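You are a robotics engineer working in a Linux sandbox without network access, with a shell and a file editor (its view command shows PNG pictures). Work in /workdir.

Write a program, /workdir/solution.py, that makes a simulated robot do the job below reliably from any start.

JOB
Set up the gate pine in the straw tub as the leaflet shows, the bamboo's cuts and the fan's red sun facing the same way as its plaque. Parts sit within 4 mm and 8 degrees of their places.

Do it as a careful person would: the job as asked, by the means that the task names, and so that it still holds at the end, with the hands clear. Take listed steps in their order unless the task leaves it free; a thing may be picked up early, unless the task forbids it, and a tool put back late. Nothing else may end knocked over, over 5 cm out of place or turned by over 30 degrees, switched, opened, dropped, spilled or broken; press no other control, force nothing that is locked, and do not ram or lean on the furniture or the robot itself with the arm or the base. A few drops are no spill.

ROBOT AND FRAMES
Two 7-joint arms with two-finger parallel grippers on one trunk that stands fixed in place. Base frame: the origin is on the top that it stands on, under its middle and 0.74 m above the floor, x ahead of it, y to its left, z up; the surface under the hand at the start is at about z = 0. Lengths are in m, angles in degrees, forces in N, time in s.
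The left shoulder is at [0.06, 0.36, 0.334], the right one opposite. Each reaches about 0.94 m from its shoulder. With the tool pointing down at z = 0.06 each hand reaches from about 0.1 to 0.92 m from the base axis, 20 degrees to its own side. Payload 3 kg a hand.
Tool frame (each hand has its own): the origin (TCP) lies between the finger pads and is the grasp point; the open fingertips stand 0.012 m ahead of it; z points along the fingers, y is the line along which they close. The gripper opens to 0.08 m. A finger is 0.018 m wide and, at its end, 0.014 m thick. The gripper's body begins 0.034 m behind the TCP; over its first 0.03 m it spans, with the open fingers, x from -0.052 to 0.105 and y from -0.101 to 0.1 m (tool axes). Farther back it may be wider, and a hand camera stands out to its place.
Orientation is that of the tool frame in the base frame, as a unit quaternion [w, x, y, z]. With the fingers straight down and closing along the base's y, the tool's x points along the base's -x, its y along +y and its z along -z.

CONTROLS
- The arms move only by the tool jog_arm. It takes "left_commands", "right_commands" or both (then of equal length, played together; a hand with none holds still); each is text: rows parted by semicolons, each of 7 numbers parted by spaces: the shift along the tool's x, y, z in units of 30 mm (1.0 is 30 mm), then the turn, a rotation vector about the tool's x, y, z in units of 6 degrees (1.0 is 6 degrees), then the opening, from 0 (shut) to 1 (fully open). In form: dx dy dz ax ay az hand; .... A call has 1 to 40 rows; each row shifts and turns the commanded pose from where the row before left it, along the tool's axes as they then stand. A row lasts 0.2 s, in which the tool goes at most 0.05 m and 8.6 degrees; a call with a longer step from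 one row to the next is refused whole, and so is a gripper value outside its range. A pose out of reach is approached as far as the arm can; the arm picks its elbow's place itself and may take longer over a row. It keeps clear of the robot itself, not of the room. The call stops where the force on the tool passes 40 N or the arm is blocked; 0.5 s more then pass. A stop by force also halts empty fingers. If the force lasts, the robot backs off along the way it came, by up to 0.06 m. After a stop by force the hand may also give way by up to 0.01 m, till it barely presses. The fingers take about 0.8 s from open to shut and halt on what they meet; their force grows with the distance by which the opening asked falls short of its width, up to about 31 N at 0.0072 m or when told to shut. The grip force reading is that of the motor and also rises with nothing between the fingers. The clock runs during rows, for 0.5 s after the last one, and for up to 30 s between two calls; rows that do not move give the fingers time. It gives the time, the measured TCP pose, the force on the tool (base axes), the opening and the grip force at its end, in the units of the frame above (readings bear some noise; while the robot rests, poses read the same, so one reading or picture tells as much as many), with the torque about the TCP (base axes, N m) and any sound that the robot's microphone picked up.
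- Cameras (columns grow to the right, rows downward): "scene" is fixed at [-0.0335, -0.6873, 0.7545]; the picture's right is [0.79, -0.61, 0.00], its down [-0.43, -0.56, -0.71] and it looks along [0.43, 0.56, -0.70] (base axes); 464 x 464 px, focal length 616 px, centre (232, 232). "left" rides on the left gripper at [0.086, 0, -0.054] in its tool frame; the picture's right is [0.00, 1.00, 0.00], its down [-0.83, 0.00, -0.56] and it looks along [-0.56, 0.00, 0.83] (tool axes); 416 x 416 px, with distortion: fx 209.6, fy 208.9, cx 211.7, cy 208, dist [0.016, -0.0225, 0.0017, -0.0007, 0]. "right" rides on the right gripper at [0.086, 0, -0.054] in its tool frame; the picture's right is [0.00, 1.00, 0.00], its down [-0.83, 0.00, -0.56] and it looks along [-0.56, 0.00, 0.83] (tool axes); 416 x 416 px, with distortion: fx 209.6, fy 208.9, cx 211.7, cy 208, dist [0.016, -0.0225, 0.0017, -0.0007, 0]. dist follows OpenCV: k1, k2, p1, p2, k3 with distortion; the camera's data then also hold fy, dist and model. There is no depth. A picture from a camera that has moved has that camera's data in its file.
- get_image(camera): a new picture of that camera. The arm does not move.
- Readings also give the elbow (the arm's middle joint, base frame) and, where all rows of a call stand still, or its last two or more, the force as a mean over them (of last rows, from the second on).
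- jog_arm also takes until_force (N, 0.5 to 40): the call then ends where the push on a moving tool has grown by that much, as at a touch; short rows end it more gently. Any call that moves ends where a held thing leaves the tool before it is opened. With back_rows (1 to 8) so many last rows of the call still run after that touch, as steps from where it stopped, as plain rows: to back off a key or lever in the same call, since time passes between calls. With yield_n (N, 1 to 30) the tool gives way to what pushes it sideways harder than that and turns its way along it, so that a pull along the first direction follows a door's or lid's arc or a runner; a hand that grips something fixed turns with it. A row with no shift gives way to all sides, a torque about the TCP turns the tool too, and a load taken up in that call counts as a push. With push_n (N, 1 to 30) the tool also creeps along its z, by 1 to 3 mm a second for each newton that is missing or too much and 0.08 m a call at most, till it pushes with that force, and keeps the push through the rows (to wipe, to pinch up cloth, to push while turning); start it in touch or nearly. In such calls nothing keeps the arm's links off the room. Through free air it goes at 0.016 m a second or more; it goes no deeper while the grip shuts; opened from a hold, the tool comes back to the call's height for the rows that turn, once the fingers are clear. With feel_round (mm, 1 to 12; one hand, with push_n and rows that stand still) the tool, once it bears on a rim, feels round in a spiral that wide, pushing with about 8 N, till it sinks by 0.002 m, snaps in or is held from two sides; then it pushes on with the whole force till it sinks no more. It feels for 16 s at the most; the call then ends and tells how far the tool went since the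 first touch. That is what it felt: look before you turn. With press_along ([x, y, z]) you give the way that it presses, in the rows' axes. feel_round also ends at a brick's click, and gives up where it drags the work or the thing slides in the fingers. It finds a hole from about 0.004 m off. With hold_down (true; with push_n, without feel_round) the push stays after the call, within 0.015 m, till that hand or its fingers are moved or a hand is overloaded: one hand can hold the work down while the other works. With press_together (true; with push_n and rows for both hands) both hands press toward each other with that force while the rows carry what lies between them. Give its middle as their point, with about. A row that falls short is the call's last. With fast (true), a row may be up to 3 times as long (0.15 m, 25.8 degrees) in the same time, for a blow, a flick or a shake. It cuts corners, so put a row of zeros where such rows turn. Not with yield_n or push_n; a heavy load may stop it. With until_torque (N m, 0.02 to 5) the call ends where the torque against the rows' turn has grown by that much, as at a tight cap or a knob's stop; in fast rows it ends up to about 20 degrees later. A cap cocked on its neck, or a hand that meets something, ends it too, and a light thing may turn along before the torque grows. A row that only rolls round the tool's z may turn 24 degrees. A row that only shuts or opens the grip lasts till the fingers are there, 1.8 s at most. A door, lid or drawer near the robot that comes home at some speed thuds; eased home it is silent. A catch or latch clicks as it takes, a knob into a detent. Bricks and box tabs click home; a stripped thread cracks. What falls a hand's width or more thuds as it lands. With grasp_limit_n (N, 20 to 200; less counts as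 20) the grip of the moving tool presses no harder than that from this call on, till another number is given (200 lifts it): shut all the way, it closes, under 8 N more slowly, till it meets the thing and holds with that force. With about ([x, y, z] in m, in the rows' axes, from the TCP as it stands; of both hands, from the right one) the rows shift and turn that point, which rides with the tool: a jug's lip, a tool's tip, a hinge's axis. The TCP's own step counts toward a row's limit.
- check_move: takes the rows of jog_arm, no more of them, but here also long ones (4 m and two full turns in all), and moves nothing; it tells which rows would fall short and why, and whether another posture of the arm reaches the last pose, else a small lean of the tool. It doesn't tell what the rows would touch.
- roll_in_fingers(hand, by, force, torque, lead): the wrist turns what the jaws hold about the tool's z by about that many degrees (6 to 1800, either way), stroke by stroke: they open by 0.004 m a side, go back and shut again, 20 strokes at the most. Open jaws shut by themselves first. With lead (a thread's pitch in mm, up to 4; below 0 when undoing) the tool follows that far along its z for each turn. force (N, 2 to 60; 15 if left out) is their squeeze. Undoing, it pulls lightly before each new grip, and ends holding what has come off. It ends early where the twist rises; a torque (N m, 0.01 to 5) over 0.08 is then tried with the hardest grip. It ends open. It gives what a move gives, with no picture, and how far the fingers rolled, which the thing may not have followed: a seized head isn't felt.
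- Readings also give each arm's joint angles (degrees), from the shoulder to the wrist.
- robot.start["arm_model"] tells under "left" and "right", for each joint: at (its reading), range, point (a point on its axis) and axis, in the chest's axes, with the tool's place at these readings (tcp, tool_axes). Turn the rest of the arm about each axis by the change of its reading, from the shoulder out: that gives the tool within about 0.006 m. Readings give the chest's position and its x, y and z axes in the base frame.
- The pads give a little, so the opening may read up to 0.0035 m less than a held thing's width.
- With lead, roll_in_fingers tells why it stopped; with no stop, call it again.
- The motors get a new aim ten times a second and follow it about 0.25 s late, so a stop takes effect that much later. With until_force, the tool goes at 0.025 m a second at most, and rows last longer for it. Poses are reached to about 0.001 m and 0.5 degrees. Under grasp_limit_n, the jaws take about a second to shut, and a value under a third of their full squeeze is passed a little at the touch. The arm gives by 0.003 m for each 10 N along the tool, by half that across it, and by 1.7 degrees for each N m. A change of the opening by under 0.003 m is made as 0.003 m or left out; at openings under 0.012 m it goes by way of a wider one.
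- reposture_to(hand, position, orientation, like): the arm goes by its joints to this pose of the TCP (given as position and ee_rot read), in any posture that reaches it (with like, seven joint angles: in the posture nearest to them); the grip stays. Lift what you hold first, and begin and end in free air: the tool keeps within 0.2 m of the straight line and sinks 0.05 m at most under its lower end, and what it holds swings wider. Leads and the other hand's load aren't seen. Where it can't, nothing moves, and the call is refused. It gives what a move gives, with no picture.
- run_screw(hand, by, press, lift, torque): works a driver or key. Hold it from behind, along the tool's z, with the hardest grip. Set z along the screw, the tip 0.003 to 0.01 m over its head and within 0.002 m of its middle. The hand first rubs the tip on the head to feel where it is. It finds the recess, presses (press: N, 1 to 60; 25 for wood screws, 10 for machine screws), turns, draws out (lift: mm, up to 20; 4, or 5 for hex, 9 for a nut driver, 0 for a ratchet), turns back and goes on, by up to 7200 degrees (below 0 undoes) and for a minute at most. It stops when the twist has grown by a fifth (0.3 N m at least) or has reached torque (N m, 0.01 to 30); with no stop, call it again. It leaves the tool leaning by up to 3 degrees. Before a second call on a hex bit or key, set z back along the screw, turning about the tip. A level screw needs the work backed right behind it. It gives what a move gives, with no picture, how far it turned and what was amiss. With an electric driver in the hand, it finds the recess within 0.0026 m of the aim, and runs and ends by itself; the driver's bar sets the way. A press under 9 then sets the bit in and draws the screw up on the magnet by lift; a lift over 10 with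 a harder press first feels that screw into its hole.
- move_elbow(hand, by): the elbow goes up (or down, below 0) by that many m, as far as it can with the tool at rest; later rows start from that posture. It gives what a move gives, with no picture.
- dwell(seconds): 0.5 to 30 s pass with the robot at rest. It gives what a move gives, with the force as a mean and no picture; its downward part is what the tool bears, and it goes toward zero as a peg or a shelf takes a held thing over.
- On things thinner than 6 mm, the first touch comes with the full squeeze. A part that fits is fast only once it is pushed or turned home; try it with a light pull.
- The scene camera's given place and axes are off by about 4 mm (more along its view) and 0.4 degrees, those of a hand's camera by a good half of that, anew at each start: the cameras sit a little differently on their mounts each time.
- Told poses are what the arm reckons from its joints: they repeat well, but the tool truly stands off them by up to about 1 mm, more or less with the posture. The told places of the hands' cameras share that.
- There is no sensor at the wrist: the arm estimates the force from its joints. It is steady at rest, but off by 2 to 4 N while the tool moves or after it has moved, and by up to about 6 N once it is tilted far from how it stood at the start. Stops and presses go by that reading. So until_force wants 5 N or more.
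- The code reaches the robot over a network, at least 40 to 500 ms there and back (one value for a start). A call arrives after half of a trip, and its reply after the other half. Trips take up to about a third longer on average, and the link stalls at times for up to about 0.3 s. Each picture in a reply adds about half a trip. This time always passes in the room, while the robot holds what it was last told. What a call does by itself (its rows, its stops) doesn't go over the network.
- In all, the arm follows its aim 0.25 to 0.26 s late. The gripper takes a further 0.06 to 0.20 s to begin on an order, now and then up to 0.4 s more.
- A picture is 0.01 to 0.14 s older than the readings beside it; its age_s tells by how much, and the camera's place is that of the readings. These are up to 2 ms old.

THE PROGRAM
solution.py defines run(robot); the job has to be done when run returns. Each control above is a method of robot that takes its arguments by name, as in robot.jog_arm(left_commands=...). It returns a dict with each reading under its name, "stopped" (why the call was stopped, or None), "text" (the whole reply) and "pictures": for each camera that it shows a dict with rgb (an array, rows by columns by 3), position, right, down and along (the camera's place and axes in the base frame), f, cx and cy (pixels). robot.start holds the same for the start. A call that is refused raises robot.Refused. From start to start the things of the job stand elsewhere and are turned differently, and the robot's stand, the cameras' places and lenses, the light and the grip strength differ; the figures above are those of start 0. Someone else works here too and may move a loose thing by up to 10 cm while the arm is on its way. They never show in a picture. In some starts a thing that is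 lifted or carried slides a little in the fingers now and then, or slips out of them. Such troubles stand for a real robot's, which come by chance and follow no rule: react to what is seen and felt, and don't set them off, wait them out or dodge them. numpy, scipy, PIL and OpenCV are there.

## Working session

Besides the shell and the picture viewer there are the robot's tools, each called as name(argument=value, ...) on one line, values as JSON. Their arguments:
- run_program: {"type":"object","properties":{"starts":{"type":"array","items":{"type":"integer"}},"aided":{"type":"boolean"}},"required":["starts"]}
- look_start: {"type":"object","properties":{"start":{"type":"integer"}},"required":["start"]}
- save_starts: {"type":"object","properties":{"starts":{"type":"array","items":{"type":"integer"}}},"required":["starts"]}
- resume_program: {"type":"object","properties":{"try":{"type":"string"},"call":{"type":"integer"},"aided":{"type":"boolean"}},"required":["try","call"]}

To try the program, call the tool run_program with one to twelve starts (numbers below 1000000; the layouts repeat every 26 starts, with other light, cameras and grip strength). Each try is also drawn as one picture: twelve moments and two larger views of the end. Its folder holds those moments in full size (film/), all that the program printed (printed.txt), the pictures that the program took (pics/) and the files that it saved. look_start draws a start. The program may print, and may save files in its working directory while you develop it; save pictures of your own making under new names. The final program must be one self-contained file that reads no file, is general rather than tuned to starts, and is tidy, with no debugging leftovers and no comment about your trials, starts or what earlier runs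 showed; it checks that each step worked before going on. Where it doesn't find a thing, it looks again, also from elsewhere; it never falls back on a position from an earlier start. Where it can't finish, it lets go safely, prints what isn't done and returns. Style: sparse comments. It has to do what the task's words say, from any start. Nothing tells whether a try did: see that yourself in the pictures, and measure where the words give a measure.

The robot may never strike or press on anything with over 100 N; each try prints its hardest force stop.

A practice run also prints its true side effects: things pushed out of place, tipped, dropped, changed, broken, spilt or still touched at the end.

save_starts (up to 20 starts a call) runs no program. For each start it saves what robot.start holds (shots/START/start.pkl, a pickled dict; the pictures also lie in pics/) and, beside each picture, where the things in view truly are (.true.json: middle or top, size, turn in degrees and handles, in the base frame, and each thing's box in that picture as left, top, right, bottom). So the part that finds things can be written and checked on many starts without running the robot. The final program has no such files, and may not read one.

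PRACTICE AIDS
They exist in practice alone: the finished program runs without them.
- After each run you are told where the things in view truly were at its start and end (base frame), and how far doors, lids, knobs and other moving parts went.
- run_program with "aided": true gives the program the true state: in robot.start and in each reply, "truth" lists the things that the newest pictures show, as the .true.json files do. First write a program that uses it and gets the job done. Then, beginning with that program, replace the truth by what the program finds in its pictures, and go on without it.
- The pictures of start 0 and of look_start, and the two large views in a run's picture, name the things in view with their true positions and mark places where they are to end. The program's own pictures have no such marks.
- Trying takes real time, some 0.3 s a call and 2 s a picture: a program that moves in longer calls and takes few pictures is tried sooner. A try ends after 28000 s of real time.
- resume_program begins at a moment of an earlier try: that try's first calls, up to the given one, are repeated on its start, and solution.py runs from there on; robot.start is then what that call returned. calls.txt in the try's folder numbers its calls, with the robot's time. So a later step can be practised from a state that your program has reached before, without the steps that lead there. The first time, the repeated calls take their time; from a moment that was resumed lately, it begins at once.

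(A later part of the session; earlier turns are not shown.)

```bash
cd /workdir; cat src/e_look.py
```

```text
# ---------------------------------------------------------------- looking

CAMERA = pose((0.086, 0, -0.054), np.c_[Y, unit(np.array([-0.827, 0, -0.562])), unit(np.array([-0.562, 0, 0.827]))])
# Views over the left half of the table: the camera's place, what it looks at, its roll.
OVERVIEW = (((0.33, 0.24, 0.48), (0.22, 0.22, 0), 180), ((0.38, 0.33, 0.5), (0.42, 0.33, 0), 0),
            ((0.4, 0.33, 0.45), (0.58, 0.45, 0), 0), ((0.45, 0.07, 0.5), (0.43, 0.05, 0), 0))
MISSING, CLEAR = 0.25, 0.36


def aimed(at, target, roll):
    """Tool poses that put the hand's camera at a place and the target above the fingers in its picture."""
    along = unit(target - at)
    level = unit(np.cross(along, X) + 1e-6 * Y)
    R = np.stack([level, np.cross(along, level), along], -1) @ rot(2, roll) @ rot(0, -10 * DEG)
    return pose(at, R) @ inverse(CAMERA)


def landmarks(thing):
    """Points of a thing that a good view shows."""
    kind = thing.kind
    if kind == "tub":
        points = np.array([hole for name, hole in HOLES.items() if name != "ring"])
    elif kind == "ring":
        points = circle(RING_RADIUS, n=8)
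    else:
        whole = POLES[kind] if kind in POLES else FAN_LENGTH if kind == "fan" else SPRIGS[kind][1]
        points = np.array([0, 0.05, 0.15, 0.3, 0.5, 0.75, 0.85, 0.97])[:, None] * whole * Z
    return apply(thing.pose, points)


def in_sight(eyes, points, solids):
    """For each eye, the share of the points that nothing hides."""
    way = eyes[:, None] - points
    reach = np.minimum(np.arange(0.012, 0.36, 0.008), length(way)[..., None] - 0.01)
    ray = points[:, None] + unit(way)[:, :, None] * reach[..., None]
    return (distance(ray, solids, 0.004).min(-1) > 0.002).mean(-1)


class Viewer(Cell):
    def view(self, arm, thing, before):
        """A posture from which the arm's camera sees the thing well, from another side than before; its price."""
        points, axis, flat = landmarks(thing), thing.pose[:3, 2], thing.kind in ("tub", "ring")
        other, others = self.other(arm), [t for t in self.things if t is not thing and not t.lost]
        buried = distance(points, [s for t in others for s in t.solids()], 0.01) < -0.002
        points = points if buried.all() else points[~buried]
        target = (points.min(0) + points.max(0)) / 2
        reach = max(0.15, 1.7 * length(points - target).max())
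        up, around, far = product((-10, 8, 24, 40, 56, 72), range(0, 360, 15), (1, 1.3, 1.7)).T
        ways = rot(2, around * DEG) @ rot(1, -up * DEG) @ X
        eyes = target + reach * far[:, None] * ways
        alike = ("bamboo", "leaf", "wood") if thing.kind in SPRIGS else ("bamboo", "leaf")
        confusing = [s for t in others if t.colour in alike for s in t.solids()]
        cost = 18 - 14 * in_sight(eyes, points, self.surroundings([thing]) + other.base + other.solids())
        cost += 3 * (far - 1) + 2 * (up < 20) + 40 * np.maximum(0.1 - eyes[:, 0], 0)
        cost -= 4 * in_sight(2 * target - eyes, points, confusing)
        along = abs(ways @ axis)
        cost += 10 * np.maximum(0.75 - along, 0) if flat else np.interp(along, (0.7, 0.87, 1), (0, 1.7, 10))
        if (thing.kind in POLES or thing.kind == "fan") and not before:
            cost += 4 * np.maximum(0.6 + ways @ thing.pose[:3, 1], 0)
        for shot in before:
            sights = [v if flat else v - (v @ axis)[..., None] * axis for v in (ways, shot.eye - target)]
            cost += 10 / len(before) * np.maximum(0.85 - np.sin(angle_between(*sights)), 0)
            cost += 15 * np.maximum(0.5 - angle_between(ways, shot.eye - target), 0)
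        cost[gap(pose(eyes), np.array([[0, 0, 0, 0.02]]), self.obstacles(arm)) < 0.03] = np.inf
        order, best = np.argsort(cost)[:np.isfinite(cost).sum()], (None, np.inf)
        for some in np.split(order, [50, 130]):
            if best[1] <= cost[some].min(initial=np.inf) + 8:
                break
            pick, roll = product(some, range(0, 360, 30)).reshape(-1, 2).T
            pick = pick.astype(int)
            tools = aimed(eyes[pick], target, roll * DEG)
            seen = apply(inverse(tools @ CAMERA), points)
            u, v = seen[..., 0] / seen[..., 2], seen[..., 1] / seen[..., 2]
            outside = ((abs(u) > 0.85) | (v < -0.85) | (v > np.where(abs(u) < 0.2, 0.6, 0.22))).mean(-1)
            best = min(best, self.nearest_posture(arm, tools, cost[pick] + 14 * outside), key=lambda v: v[1])
        return best

    def riders(self, base):
        """The parts that stand in, or lie on, a tub or stand."""
        if base.loose or base.pose is None:
            return []
        parts = [t for t in self.things if t.loose and not t.lost and not self.holder(t)]
        below = (np.maximum(place(t.pose) - 0.012 * Z, [-9, -9, 0.01]) for t in parts)
        return [t for t, point in zip(parts, below) if distance(point, base.solids(), 0.01) < 0]

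    def shift(self, thing, to):
        for rider in self.riders(thing):
            rider.pose = to @ inverse(thing.pose) @ rider.pose
        thing.pose = to

    def review(self, shot):
        """Follows the things that someone has pushed aside, and gives them."""
        news, fixed = [], [rider for base in self.things for rider in self.riders(base)]
        for thing in self.things:
            if thing.lost or thing.kind == "corner" or thing in fixed or self.holder(thing):
                continue
            was = quality(thing, [shot], if_hidden=1)
            if was < 0.45:
                found = seek_slid(thing, shot)
                gain = np.diff(agreement(thing.marks, np.array([thing.pose, found]), [shot], 0.005)[0])[0]
                better = gain > 20 and quality(thing, [shot], found) > max(0.5, was + 0.2)
                if better and departure(thing, found, thing.pose) > 0.008:
                    self.shift(thing, found)
                    news.append(thing)
        return news

    def snap(self, arm):
        picture = self.robot.get_image(camera=arm.name)["pictures"][arm.name]
        if arm.gain is None:
            arm.gain = grey_gain(picture["rgb"])
        shot = Shot(picture, arm, self.body + self.left.solids() + self.right.solids(), self.things)
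        shot.news = self.review(shot)
        return shot

    def look_at(self, thing, arms, before):
        """One more close picture of the thing, by the arm that is better placed."""
        for _ in range(4):
            q, _, arm = min(((*self.view(arm, thing, before), arm) for arm in arms), key=lambda v: v[1])
            if q is None:
                break
            with suppress(Blocked):
                self.travel(arm, q)
                return self.snap(arm)
        raise Blocked(f"no view of the {thing.kind}")

    def overview(self, scatter):
        """Pictures of the whole table from above."""
        shots, rolls = [], np.arange(-45, 46, 15)
        self.rest(*self.arms)
        for arm in self.arms:
            for at, target, roll in OVERVIEW if not arm.held else ():
                aside = RNG.normal(0, scatter, (2, 3)) * [[1, 1, 0.5], [2, 2, 0]]
                at, target = [at, target] * np.array([1, -arm.side, 1]) + aside
                tools = aimed(np.tile(at, (len(rolls), 1)), target, (roll + rolls) * DEG)
                q = self.nearest_posture(arm, tools, abs(rolls) / 30)[0]
                with suppress(Blocked):
                    if q is not None:
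                        self.travel(arm, q)
                        shots.append(self.snap(arm))
            self.rest(arm)
        return shots


# ---------------------------------------------------------------- finding and measuring

class Watcher(Viewer):
    def sockets(self, part):
        """The floors of the holes in which the part may stand."""
        if not part.loose or part.kind == "ring":
            return []
        if part.kind in POLES:
            stand, floors = self.the("pole stand"), POLE_STAND_HOLES
        else:
            stand, floors = self.the("sprig stand"), np.r_[SPRIG_STAND_HOLES, SPRIG_STAND_HOLES * [-1, -1, 1]]
        holes = np.array([hole for name, hole in HOLES.items()
                          if name != "ring" and (name in POLES) == (part.kind in POLES)]) - HOLE_DEPTH * Z
        return [p for base, points in ((stand, floors), (self.tub, holes)) if not base.lost
                for p in apply(base.pose, points)]

    def find(self, thing, shots):
        if thing.kind == "corner":
            grid = product(np.arange(0.6, 1.0, 0.01), np.arange(0.5, 1.0, 0.01), [0])
            fits = [anneal(thing, shots, pose(grid), 0.006)]
        else:
            known = [t for t in self.things if not t.lost and t.kind != "corner" and t not in self.riders(thing)]
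            fits = [seek(thing, shots, [s for t in known for s in t.solids()]) for _ in range(1 if thing.loose else 2)]
        if self.sockets(thing):
            standing, score = seek_standing(thing, shots, np.array(self.sockets(thing)))
            fits.append((standing, score if thing.round else 2 * score))
        was, thing.pose = thing.pose, max(fits, key=lambda fit: fit[1])[0]
        if thing.pose is not None:
            adjust([thing], shots)
            little_seen = not thing.loose and tally(thing, shots)[0] < 0.4 * len(thing.marks.centre)
            thing.lost = little_seen or quality(thing, shots) < (0.3 if thing.loose else 0.42)
            if thing.kind == "ring":
                flat = abs(thing.pose[2, 2]) > 0.96 and thing.pose[2, 3] < 0.02
                upright = thing.pose @ pose(R=rot(0, np.pi * (thing.pose[2, 2] < 0)))
                thing.pose = pose(place(upright) * [1, 1, 0]) if flat else upright
            if thing.loose:
                thing.settle(0.014 * (thing.pose[2, 2] < 0.9))
        found, thing.pose = thing.pose, was
        if not thing.lost:
            self.shift(thing, found)
        return not thing.lost

    def look_over(self, scatter, arms=(), doubtful=()):
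        """Seeks all that is lost, and those of the doubtful things that do not show where they are taken to be."""
        shots = self.overview(scatter)
        for thing in doubtful:
            thing.lost = thing.lost or quality(thing, shots, if_hidden=1) < CLEAR
        fixtures = [t for t in self.things if t.lost and not t.loose and self.find(t, shots)]
        if fixtures and arms:
            adjust(fixtures, shots, arms=arms)
        for part in self.things:
            if part.lost and part.loose:
                self.find(part, shots)

    def search(self, wanted, arms=()):
        """Looks over the table, from new places each time, until the wanted things are found."""
        for scatter in (0, 0.05, 0.08, 0.08):
            if any(thing.lost for thing in wanted):
                self.look_over(scatter, arms)
        for thing in wanted:
            if thing.lost:
                raise Trouble(f"the {thing.kind} is not to be found")

    def resurvey(self):
        sure = [self.tub, *self.riders(self.tub), self.left.held, self.right.held]
        with suppress(Trouble):
            self.look_over(0.05, doubtful=[t for t in self.things if t not in sure])

    def sort_poles(self, shots):
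        """Tells the poles in the stand apart by their heights."""
        stand, poles = self.the("pole stand"), [self.the(kind) for kind in POLES]
        for pole in poles:
            pole.lost = True
        adjust([stand], shots)
        feet = apply(stand.pose, POLE_STAND_HOLES)
        fits = [[seek_standing(pole, shots, foot[None]) for foot in feet] for pole in poles]
        order = max(itertools.permutations(range(3)), key=lambda ks: sum(row[k][1] for row, k in zip(fits, ks)))
        for pole, row, k in zip(poles, fits, order):
            pole.pose, pole.lost = row[k][0], False

    def calibrate(self):
        """Learns from the holes of the tub how the cameras sit on the hands."""
        for _ in range(4):
            self.search([self.tub])
            shots = []
            for arm in self.arms:
                own = []
                with suppress(Blocked):
                    for _ in range(3):
                        own.append(self.look_at(self.tub, [arm], own))
                shots += own
                self.rest(arm)
            refit(self.tub, shots)
            adjust([self.tub], shots, (8, 4, 2, 2), self.arms)
            fits = [quality(self.tub, [shot]) for shot in shots]
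            if min(fits) > CLEAR and np.mean(fits) > 0.55 and not any(self.tub in shot.news for shot in shots[1:]):
                return
            self.tub.lost = fits[-1] < CLEAR
            for arm in self.arms:
                arm.eye = np.eye(4)

    def survey(self):
        for arm in self.arms:
            self.jog(arm, [shifted(arm.tool, [-0.03, 0, max(0.4 - arm.tool[2, 3], 0)])], step=0.04)
        with suppress(Trouble):
            self.search([t for t in self.things if t.kind not in ("pot", "twine")], self.arms)
        self.unseen = UNSEEN[1:] if self.the("corner").lost else []
        self.calibrate()
        if sum(t.kind in POLES for t in self.riders(self.the("pole stand"))) > 1:
            shots = []
            for _ in range(2):
                shots.append(self.look_at(self.the("tall pole"), self.arms, shots))
            self.sort_poles(shots)

    def chances(self, part, n=1500):
        """Families of poses into which the part may have got."""
        def scattered(shift, turn):
            return nudged(part.pose, part.token, RNG.normal(size=(n, 6)) * np.repeat([shift, turn], 3))

        holder = self.holder(part)
        along = part.pose @ pose(np.arange(-0.051 if holder else 0, 0.05, 0.003)[:, None] * Z)
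        families = [np.vstack([along, slips(part, holder.tool) if holder else scattered(0.008, 0.2)])]
        if part.kind in SPRIGS:
            families += [scattered(0.003, 0.25), scattered(0.001, 1.2)]
        elif not part.round:
            families.append((along[:, None] @ TURNS).reshape(-1, 4, 4))
        if part.kind in POLES:
            tops = (POLES[part.kind] + np.arange(-0.051, 0.052, 0.006))[:, None] * Z
            end_for_end = part.pose @ pose(tops, rot(0, np.pi))
            families.append((end_for_end[:, None] @ TURNS).reshape(-1, 4, 4))
        feet = [p for p in self.sockets(part) if length((p - place(part.pose))[:2]) < 0.015]
        return families + ([standing_on(np.array(feet))] if feet and not holder else [])

    def fit(self, part, shots):
        """Fits the part to close pictures, with the tub if that is near and in sight; whether it is precise."""
        refit(part, shots, self.chances(part), self.holder(part))
        near = length((place(part.pose) - place(self.tub.pose))[:2]) < 0.12
        both = near and tally(self.tub, shots)[0] > 36
        riders = [(t, inverse(self.tub.pose) @ t.pose) for t in self.riders(self.tub) if t is not part]
        doubt = np.sqrt(np.diag(adjust([part, self.tub] if both else [part], shots)[0]))
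        for rider, on_tub in riders:
            rider.pose = self.tub.pose @ on_tub
        clear = sum(quality(part, [shot]) > CLEAR for shot in shots if shot.arm.held is not part)
        part.settle()
        if near and part.kind == "ring" and len(shots) < 3:
            return False
        enough = 0.002 if near and part.kind in SPRIGS and not self.holder(part) else 0.001
        return clear > 1 and doubt[:2].max() < enough and doubt[5] < 1.5 * DEG

    def measure(self, part, arms, own=()):
        """Looks at the part from new sides until its pose is precise; whether it was there."""
        shots, start, fresh = [], part.pose, True
        for _ in range(5):
            try:
                shot = self.look_at(part, arms, shots)
            except Blocked:
                if len(shots) + len(own) < 2:
                    raise
                self.fit(part, [*shots, *own])
                break
            if part in shot.news or self.tub in shot.news:
                start = part.pose
                if shots and fresh:  # a second such change points to a wrong pose rather than to a move
                    shots, fresh = [], False
            shots.append(shot)
            if len(shots) > 1:
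                if self.fit(part, [*shots, *own]):
                    return True
                if quality(part, shots) < MISSING:
                    part.pose = start
                    if not own:
                        break
        return len(shots) + len(own) > 1 and quality(part, shots) > CLEAR

    def locate(self, part):
        for _ in range(3):
            self.search([self.tub, part])
            self.rest(*self.arms)
            seen = self.measure(part, self.arms)
            if seen and gap(part.pose, balls_of(part.shape), self.surroundings([part])) < 0.012:
                return
            part.lost = True
        raise Trouble(f"the {part.kind} does not show clearly")

    def confirm(self, arm, thing):
        """Makes sure by one picture that the thing is still where it was."""
        shot = self.snap(arm)
        if thing in shot.news or quality(thing, [shot], if_hidden=1) < MISSING:
            thing.lost = thing is self.tub and thing not in shot.news
            raise Trouble(f"the {thing.kind} has moved")
        return shot

    def regrip(self, holder, was):
        """Takes over the measured pose of the held part; gives by how much it has changed."""
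        part = holder.held
        holder.grip, holder.span = inverse(part.pose) @ holder.tool, holder.width + PADS
        return departure(part, part.pose, was)

    def gauge(self, holder):
        """Measures with both cameras how the part sits in the hand."""
        was = holder.held.pose
        self.measure(holder.held, [self.other(holder)], [self.snap(holder)])
        return self.regrip(holder, was)

    def slippage(self, holder):
        """How far the part has plainly shifted in the hand, going by one picture from each camera."""
        part, was = holder.held, holder.held.pose
        shots = [self.snap(arm) for arm in self.arms]
        unmoved = anneal(part, shots, was[None], 0.002, lambda poses: -(departure(part, poses, was) / 0.0012) ** 2)[0]
        refit(part, shots, self.chances(part), holder)
        if quality(part, shots) < max(quality(part, shots, unmoved) + 0.12, CLEAR):
            part.pose = was
        return self.regrip(holder, was)
```

```bash
cd /workdir; cat src/g_job.py; cat src/c_things.py
```

```text
# ---------------------------------------------------------------- the job

class Job(Planner):
    short, pushed, shoved, alarm = 0.0023, 0 * Z, (), False

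    def take(self, part, way, track):
        """Closes in along the track and grips."""
        arm = way.arm
        self.glide(arm, track, step=0.005, until_force=12)
        self.set_fingers(arm, 0)
        narrowest = min(way.width, 2 * SPRIGS[part.kind][2]) if part.kind in SPRIGS else way.width
        if not max(0.88 * narrowest - 0.005, EMPTY + PADS) < arm.width + PADS < 1.12 * way.width + 0.005:
            arm.failed.append(arm.q)
            self.set_fingers(arm, way.width + GAPE)
            self.jog(arm, track[-2::-1])
            raise Trouble(f"the {part.kind} was not between the fingers")
        arm.held, arm.grip, arm.span = part, inverse(part.pose) @ arm.tool, arm.width + PADS

    def release(self, arm, gape, track):
        """Opens the fingers and leaves along the track, taken from where the hand stands."""
        arm.held = None
        self.set_fingers(arm, arm.span + gape)
        self.glide(arm, arm.tool @ inverse(track[0]) @ track[1:], step=0.005)

    def fetch(self, part):
        way = self.plan_fetch(part)
        if price_of(way) + self.passes > DEAR and self.make_room(part, way is None):
            return
        if way is None:
            raise Trouble(f"no grip for the {part.kind}")
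        arm, self.passes = way.arm, min(self.passes, 2)
        self.rest(self.other(arm))
        self.set_fingers(arm, way.width + GAPE)
        self.approach(way, part)
        self.take(part, way, way.track[:4])
        self.glide(arm, way.track[4:], step=0.008)

    def make_room(self, part, stuck):
        """Pushes the part, or the tub or a stand (once each), out of a tight spot; whether that was done.
        A part that leans may roll off when it falls, so it is pushed only if there is no grip for it."""
        lying = part.kind == "ring" or abs(part.pose[2, 2]) < (0.9 if stuck else 0.3)
        balls = balls_of(part.solids() + self.tub.solids())
        bases = map(self.the, ("tub", "sprig stand", "pole stand"))
        near = [t for t in bases if gap(np.eye(4), balls, t.solids()) < 0.045]
        movable = [t for t in near if t not in self.shoved] + ([part] if lying and self.shoved.count(part) < 4 else [])
        thing, way = self.plan_room(part, movable)
        if way:
            shortfall = self.push(way, thing, 0.003, 25 if thing is self.tub else 12)
            self.shoved = [*self.shoved, thing]
            self.shift(thing, shifted(thing.pose, (place(way.track[3]) - place(way.track[1]) - shortfall) * [1, 1, 0]))
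        return way is not None

    def push(self, way, witness, step, force):
        """Gives by how much the push fell short."""
        arm = way.arm
        self.rest(self.other(arm))
        self.set_fingers(arm, 0)
        self.approach(way, witness)
        self.glide(arm, way.track[:2], step=0.005, until_force=10)
        self.jog(arm, way.track[2:3], step=step, until_force=force)
        shortfall = place(way.track[2]) - place(arm.tool)
        self.jog(arm, shifted(way.track[3:], -shortfall), step=0.005)
        return shortfall

    def approach(self, way, part):
        """Goes to the start of the way and makes sure that the part is still there and the way still clear."""
        self.travel(way.arm, way.start)
        with way.arm.trying(way.start):
            for thing in self.confirm(way.arm, part).news:
                if hand_gap(along_track(way.track), np.array(way.width + GAPE), thing.solids()).min() < 0:
                    raise Trouble(f"the {thing.kind} has got in the way")

    def hand_over(self, giver, posture, way):
        """Passes the part on, unless it turns out to sit otherwise in the hand than was planned for."""
        part, taker = giver.held, way.arm
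        self.travel(giver, posture)
        if self.gauge(giver) > 0.006:
            return
        track = back(part.pose @ way.grip, np.array([APPROACH, 0.02, 0]))
        self.set_fingers(taker, way.width + GAPE)
        start = self.nearest_posture(taker, track[:1], margin=0.012, like=way.start)[0]
        if start is None:
            taker.failed.append(way.start)
            raise Trouble(f"the {taker.name} arm does not reach the {part.kind}")
        self.travel(taker, start)
        self.alarm = not self.alarm and self.slippage(giver) > 0.004  # after an alarm, the gauging counts
        if self.alarm:
            return
        self.take(part, way, track)
        self.passes += 1
        self.release(giver, GAPE, back(giver.tool, np.array([0, APPROACH])))

    def lower(self, arm, hover, goal):
        """Takes the held part down, feeling for the hole if it meets the rim; whether it got there."""
        part = arm.held
        self.jog(arm, [hover, shifted(goal, -0.002 * Z)], step=0.005, until_force=8)
        if part.depth and arm.tool[2, 3] > goal[2, 3] + 0.012:
            self.play(arm, np.zeros((2, 6)), push_n=6, feel_round=4, press_along=(-arm.tool[2, :3]).tolist())
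            self.jog(arm, [shifted(arm.tool, (goal - arm.tool)[2, 3] * Z)], step=0.005, until_force=8)
        if arm.tool[2, 3] > goal[2, 3] + 0.012:
            return False
        expected = part.pose
        if part.kind not in POLES and self.slippage(arm) > 0.015:  # a pole is held too firmly to give way
            with suppress(Blocked):
                self.gauge(arm)
        return departure(part, part.pose, expected) < 0.015

    def insert(self, way):
        """Brings the held part over its place, gauges it there and lowers it; lets go only if it is in."""
        arm, part = way.arm, way.arm.held
        self.travel(arm, way.start)
        arm.reserved = [s for q in arm.follow(arm.q, along_track(way.track))[0][1::3] for s in arm.solids(q)]
        change = self.gauge(arm)
        way = self.plan_descent(arm)
        if way is None or not self.within_a_jog(arm, way.track):
            if change < 0.004:
                raise Trouble(f"the {arm.name} arm has no way down with the {part.kind}")
            return
        self.glide(arm, way.track[1:2], step=0.005, until_force=10)
        self.confirm(self.other(arm), self.tub)
        if not self.lower(arm, way.track[1], way.track[4]):
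            self.glide(arm, way.track[1::-1], step=0.008)
            raise Trouble(f"the {part.kind} did not go in")
        part.pose = self.seat(part)
        self.release(arm, LOOSE, way.track[4:])

    def within_a_jog(self, arm, track):
        """Whether the track starts near the hand, and the arm can follow it from its posture and clear of all else."""
        off = inverse(arm.tool) @ track[0]
        if length(place(off)) > 0.012 or length(to_vector(axes(off))) > 7 * DEG:
            return False
        path, keeps_up = arm.follow(arm.q, along_track([arm.tool, *track], 0.01), slack=0.5 * DEG)
        return keeps_up and arm.link_room(path, self.obstacles(arm)).min() > 0.005

    def put_down(self, arm):
        way = next(filter(None, (self.plan_put_down(arm) for _ in range(10))), None)
        if way:
            self.travel(arm, way.start)
        goal = way.track[1] if way else shifted(arm.tool, -arm.tool[2, 3] * Z)
        self.jog(arm, [shifted(goal, -0.004 * Z)], step=0.005, until_force=7)
        self.release(arm, GAPE, way.track[1:] if way else back(arm.tool, np.array([0, RETREAT])))

    def carry_on(self, arm):
        """One step with the held part: into its place, into the other hand, or back onto the table."""
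        other = self.other(arm)
        self.rest(other)
        self.snap(other)
        self.search([self.tub])
        plan = self.snugly(self.plan_onward, arm, 9)
        if isinstance(plan, Relay):
            with arm.trying(plan.posture):
                self.hand_over(arm, plan.posture, plan.way)
        elif plan:
            try:
                with arm.trying(plan.start):
                    self.insert(plan)
            finally:
                arm.reserved = []
        else:
            self.put_down(arm)

    def nudge(self, ring):
        """Pushes the ring towards its place, allowing for how far the last push went."""
        overshoot = (place(ring.pose) - place(self.seat(ring))) @ self.pushed
        self.short, self.pushed = np.clip(self.short + 0.7 * overshoot, -0.001, 0.005), 0 * Z
        way = self.plan_nudge(ring, self.short)
        if way is None:
            raise Trouble("no way to push the ring")
        self.push(way, self.tub, 0.001, 10)
        self.pushed = unit(place(way.track[2]) - place(way.track[1]))

    def misfit(self, part):
        """How far the part is off its place, as a share of what will do. A part in its hole has next to no play."""
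        T = inverse(self.seat(part)) @ part.pose
        aside, high = (0.004, 0.007) if part.kind == "ring" else (0.009, 0.022)
        mouth = apply(T, part.depth * Z[None])[0]
        return max(length(mouth[:2]) / aside, abs(T[2, 3]) / high, angle_between(T[:3, 2], Z) / (11 * DEG),
                   0 if part.round else abs(heading(T)) / (8 * DEG))

    def install(self, part, enough):
        """Works on the part until it is seen in its place; whether it is."""
        troubles, misfit, self.passes = [], np.inf, 0
        for _ in range(36):
            try:
                if self.holder(part):
                    self.carry_on(self.holder(part))
                    continue
                self.locate(part)
                misfit = self.misfit(part)
                if misfit < enough:
                    break
                enough = min(enough + 0.04 * (misfit < 1), 0.85)
                if part.kind == "ring" and misfit < 3 and part.pose[2, 2] > 0.98:
                    self.nudge(part)
                else:
                    self.fetch(part)
                misfit = np.inf
            except Trouble as trouble:
                print(trouble)
                troubles.append(str(trouble))
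                if troubles.count(str(trouble)) > 6 or part.pose is None or self.tub.pose is None:
                    break
                if isinstance(trouble, Bump) or troubles.count(str(trouble)) == 3:
                    self.resurvey()
        return misfit < 1 and not part.lost and not self.holder(part)

    def easiest(self, *plans):
        """Of several sequences of two parts with their holes, the one that leaves the hands most room."""
        prices = []
        for (first, first.hole), (second, second.hole) in plans:
            if first.lost or second.lost:
                return plans[0]
            price, stood = price_of(self.plan_fetch(first)), first.pose
            first.pose = self.seat(first)
            prices.append(min(price, 30) + min(price_of(self.plan_fetch(second)), 30))
            first.pose = stood
        return plans[int(np.argmin(prices))]

    def steps(self):
        """The parts with their holes, in the order of the leaflet."""
        def own(*kinds):
            return [(self.the(kind), kind) for kind in kinds]

        yield from own("tall pole")
        yield from self.easiest(own("medium pole", "short pole"), own("short pole", "medium pole"))
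        yield from own("ring")
        pines, holes = [t for t in self.things if t.kind == "pine"], ("left pine", "right pine")
        yield from self.easiest(list(zip(pines, holes)), list(zip(pines, holes[::-1])))
        yield from own("fan", "cabbage", "berry")

    def work(self):
        """Gives the holes whose parts have been seen in place."""
        done = []
        try:
            self.survey()
            for part, part.hole in self.steps():
                if not self.install(part, 0.42 if part.kind == "ring" else 0.55):
                    return done
                done.append(part.hole)
            return [t.hole for t in self.things if t.loose and self.install(t, 0.8)]
        except Trouble as trouble:
            print(trouble)
            return done

    def withdraw(self):
        for arm in sorted(self.arms, key=lambda arm: arm.held is not None) * 2:
            with suppress(Trouble):
                if arm.held:
                    self.put_down(arm)
                self.rest(arm)


def run(robot):
    job = Job(robot)
    done = job.work()
    job.withdraw()
    left = [hole for hole in HOLES if hole not in done]
    print("Not done: " + ", ".join(left) if left else "The gate pine is set up.")
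# ---------------------------------------------------------------- the things

KINDS = ("tub", "leaflet", "corner", "sprig stand", "pole stand", "pot", "twine",
         "tall pole", "medium pole", "short pole", "ring", "pine", "pine", "berry", "cabbage", "fan")
TUB_TOP = 0.075
POLE_RADIUS, BORE_RADIUS, STEM_RADIUS = 0.014, 0.0103, 0.005
RING_RADIUS, ROPE_RADIUS = 0.045, 0.006
BIG_HOLE, SMALL_HOLE = 0.0148, 0.0058
HOLE_DEPTH = 0.045
POLES = {"tall pole": 0.235, "medium pole": 0.2, "short pole": 0.165}
# Stem length, whole length, radius of the head.
SPRIGS = {"pine": (0.083, 0.155, 0.019), "berry": (0.075, 0.122, 0.018), "cabbage": (0.065, 0.096, 0.022)}
FAN_STEM, FAN_LENGTH, BLADE = 0.082, 0.125, 0.005
# In the tub's frame, with the plaque towards -y.
HOLES = {"tall pole": np.array([0, 0.022, TUB_TOP]),
         "medium pole": np.array([-0.017, -0.011, TUB_TOP]),
         "short pole": np.array([0.017, -0.011, TUB_TOP])}
HOLES.update({name: rot(2, a * DEG) @ [0.07, 0, TUB_TOP] for name, a in
              (("left pine", 160), ("right pine", 20), ("fan", -35), ("cabbage", -90), ("berry", -145))})
HOLES["ring"] = np.array([0, 0, TUB_TOP + ROPE_RADIUS])
POLE_STAND_HOLES = np.array([[0.055, 0, 0.008], [0, 0, 0.008], [-0.055, 0, 0.008]])
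SPRIG_STAND_HOLES = np.array([[0.07, 0.04, 0.006], [0, 0.04, 0.006], [-0.07, 0.04, 0.006],
                              [0.035, -0.04, 0.006], [-0.035, -0.04, 0.006]])
LEAFLET_FACE = pose((0, -0.0965, 0), rot(0, 60 * DEG))

TABLE = box((-0.1, 1), (-1, 1), (-0.2, 0))
WALLS = [box((0, 0.7), (-2, 0.7), (0, 2)), box((-2, 0), (0, 0.7), (0, 2))]
POST = [column(0.052, 0, 0.08), box((-0.125, 0.076), (-0.034, 0.034), (0.065, 0.125)),
        rod((-0.012, 0, 0.11), (-0.19, 0, 1.0), 0.026), box((-0.25, -0.03), (-0.07, 0.07), (0.9, 1.15))]
UNSEEN = [box((0.12, 0.8), (-0.65, 0.7), (0, 0.27))] + moved(pose((0.7, 0.62, 0)), WALLS)


def solids_of(kind):
    if kind in POLES:
        return [column(POLE_RADIUS, 0, POLES[kind], "bamboo")]
    if kind in SPRIGS:
        stem, whole, radius = SPRIGS[kind]
        return [column(STEM_RADIUS, 0, stem + 0.002), column(radius, stem - 0.001, whole, "pill")]
    if kind == "ring":
        rope = circle(RING_RADIUS + 0.0005, n=16)
        return [rod(a, b, ROPE_RADIUS + 0.0005) for a, b in zip(rope, np.roll(rope, 1, 0))]
    return {"fan": [column(STEM_RADIUS, 0, FAN_STEM + 0.005),
                    box((-0.016, 0.016), (-0.002, 0.002), (FAN_STEM + 0.005, FAN_LENGTH)),
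                    box((-0.03, 0.03), (-0.002, 0.002), (FAN_STEM + 0.018, FAN_LENGTH - 0.003))],
            "tub": [column(0.092, 0, TUB_TOP)],
            "pole stand": [box((-0.095, 0.095), (-0.045, 0.045), (0, 0.04))],
            "sprig stand": [box((-0.1, 0.1), (-0.065, 0.065), (0, 0.042))],
            "leaflet": [box((-0.213, 0.213), (0, 0.31), (-0.12, 0.004), LEAFLET_FACE)],
            "corner": WALLS,
            "pot": [column(0.082, 0, 0.143)],
            "twine": [column(0.045, 0, 0.076)]}[kind]


class Thing:
    """Something on the table; its pose is None until it is found."""

    def __init__(self, kind, where=None):
        self.kind, self.pose = kind, where
        self.shape = solids_of(kind)
        self.marks = marks_of(kind)
        self.colour, self.token = token_of(kind)
        self.loose = kind in POLES or kind in SPRIGS or kind in ("ring", "fan")
        self.hole, self.lost = None, where is None
        self.round = kind in SPRIGS or kind == "ring"
        self.freedom = np.array([1, 1, 1, 1, 1, not self.round] if self.loose else [1, 1, 0, 0, 0, 1], float)
        self.stem = SPRIGS[kind][0] if kind in SPRIGS else FAN_STEM if kind == "fan" else np.inf
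        self.depth = 0 if kind == "ring" else HOLE_DEPTH

    def solids(self):
        return [] if self.pose is None else moved(self.pose, self.shape)

    def bottom(self):
        balls = balls_of(self.solids())
        return (balls[:, 2] - balls[:, 3]).min()

    def settle(self, within=0.0):
        """Sets it on the table if it is taken to be below the top, or no more than so far above."""
        if self.bottom() < within:
            self.pose = shifted(self.pose, -self.bottom() * Z)
```

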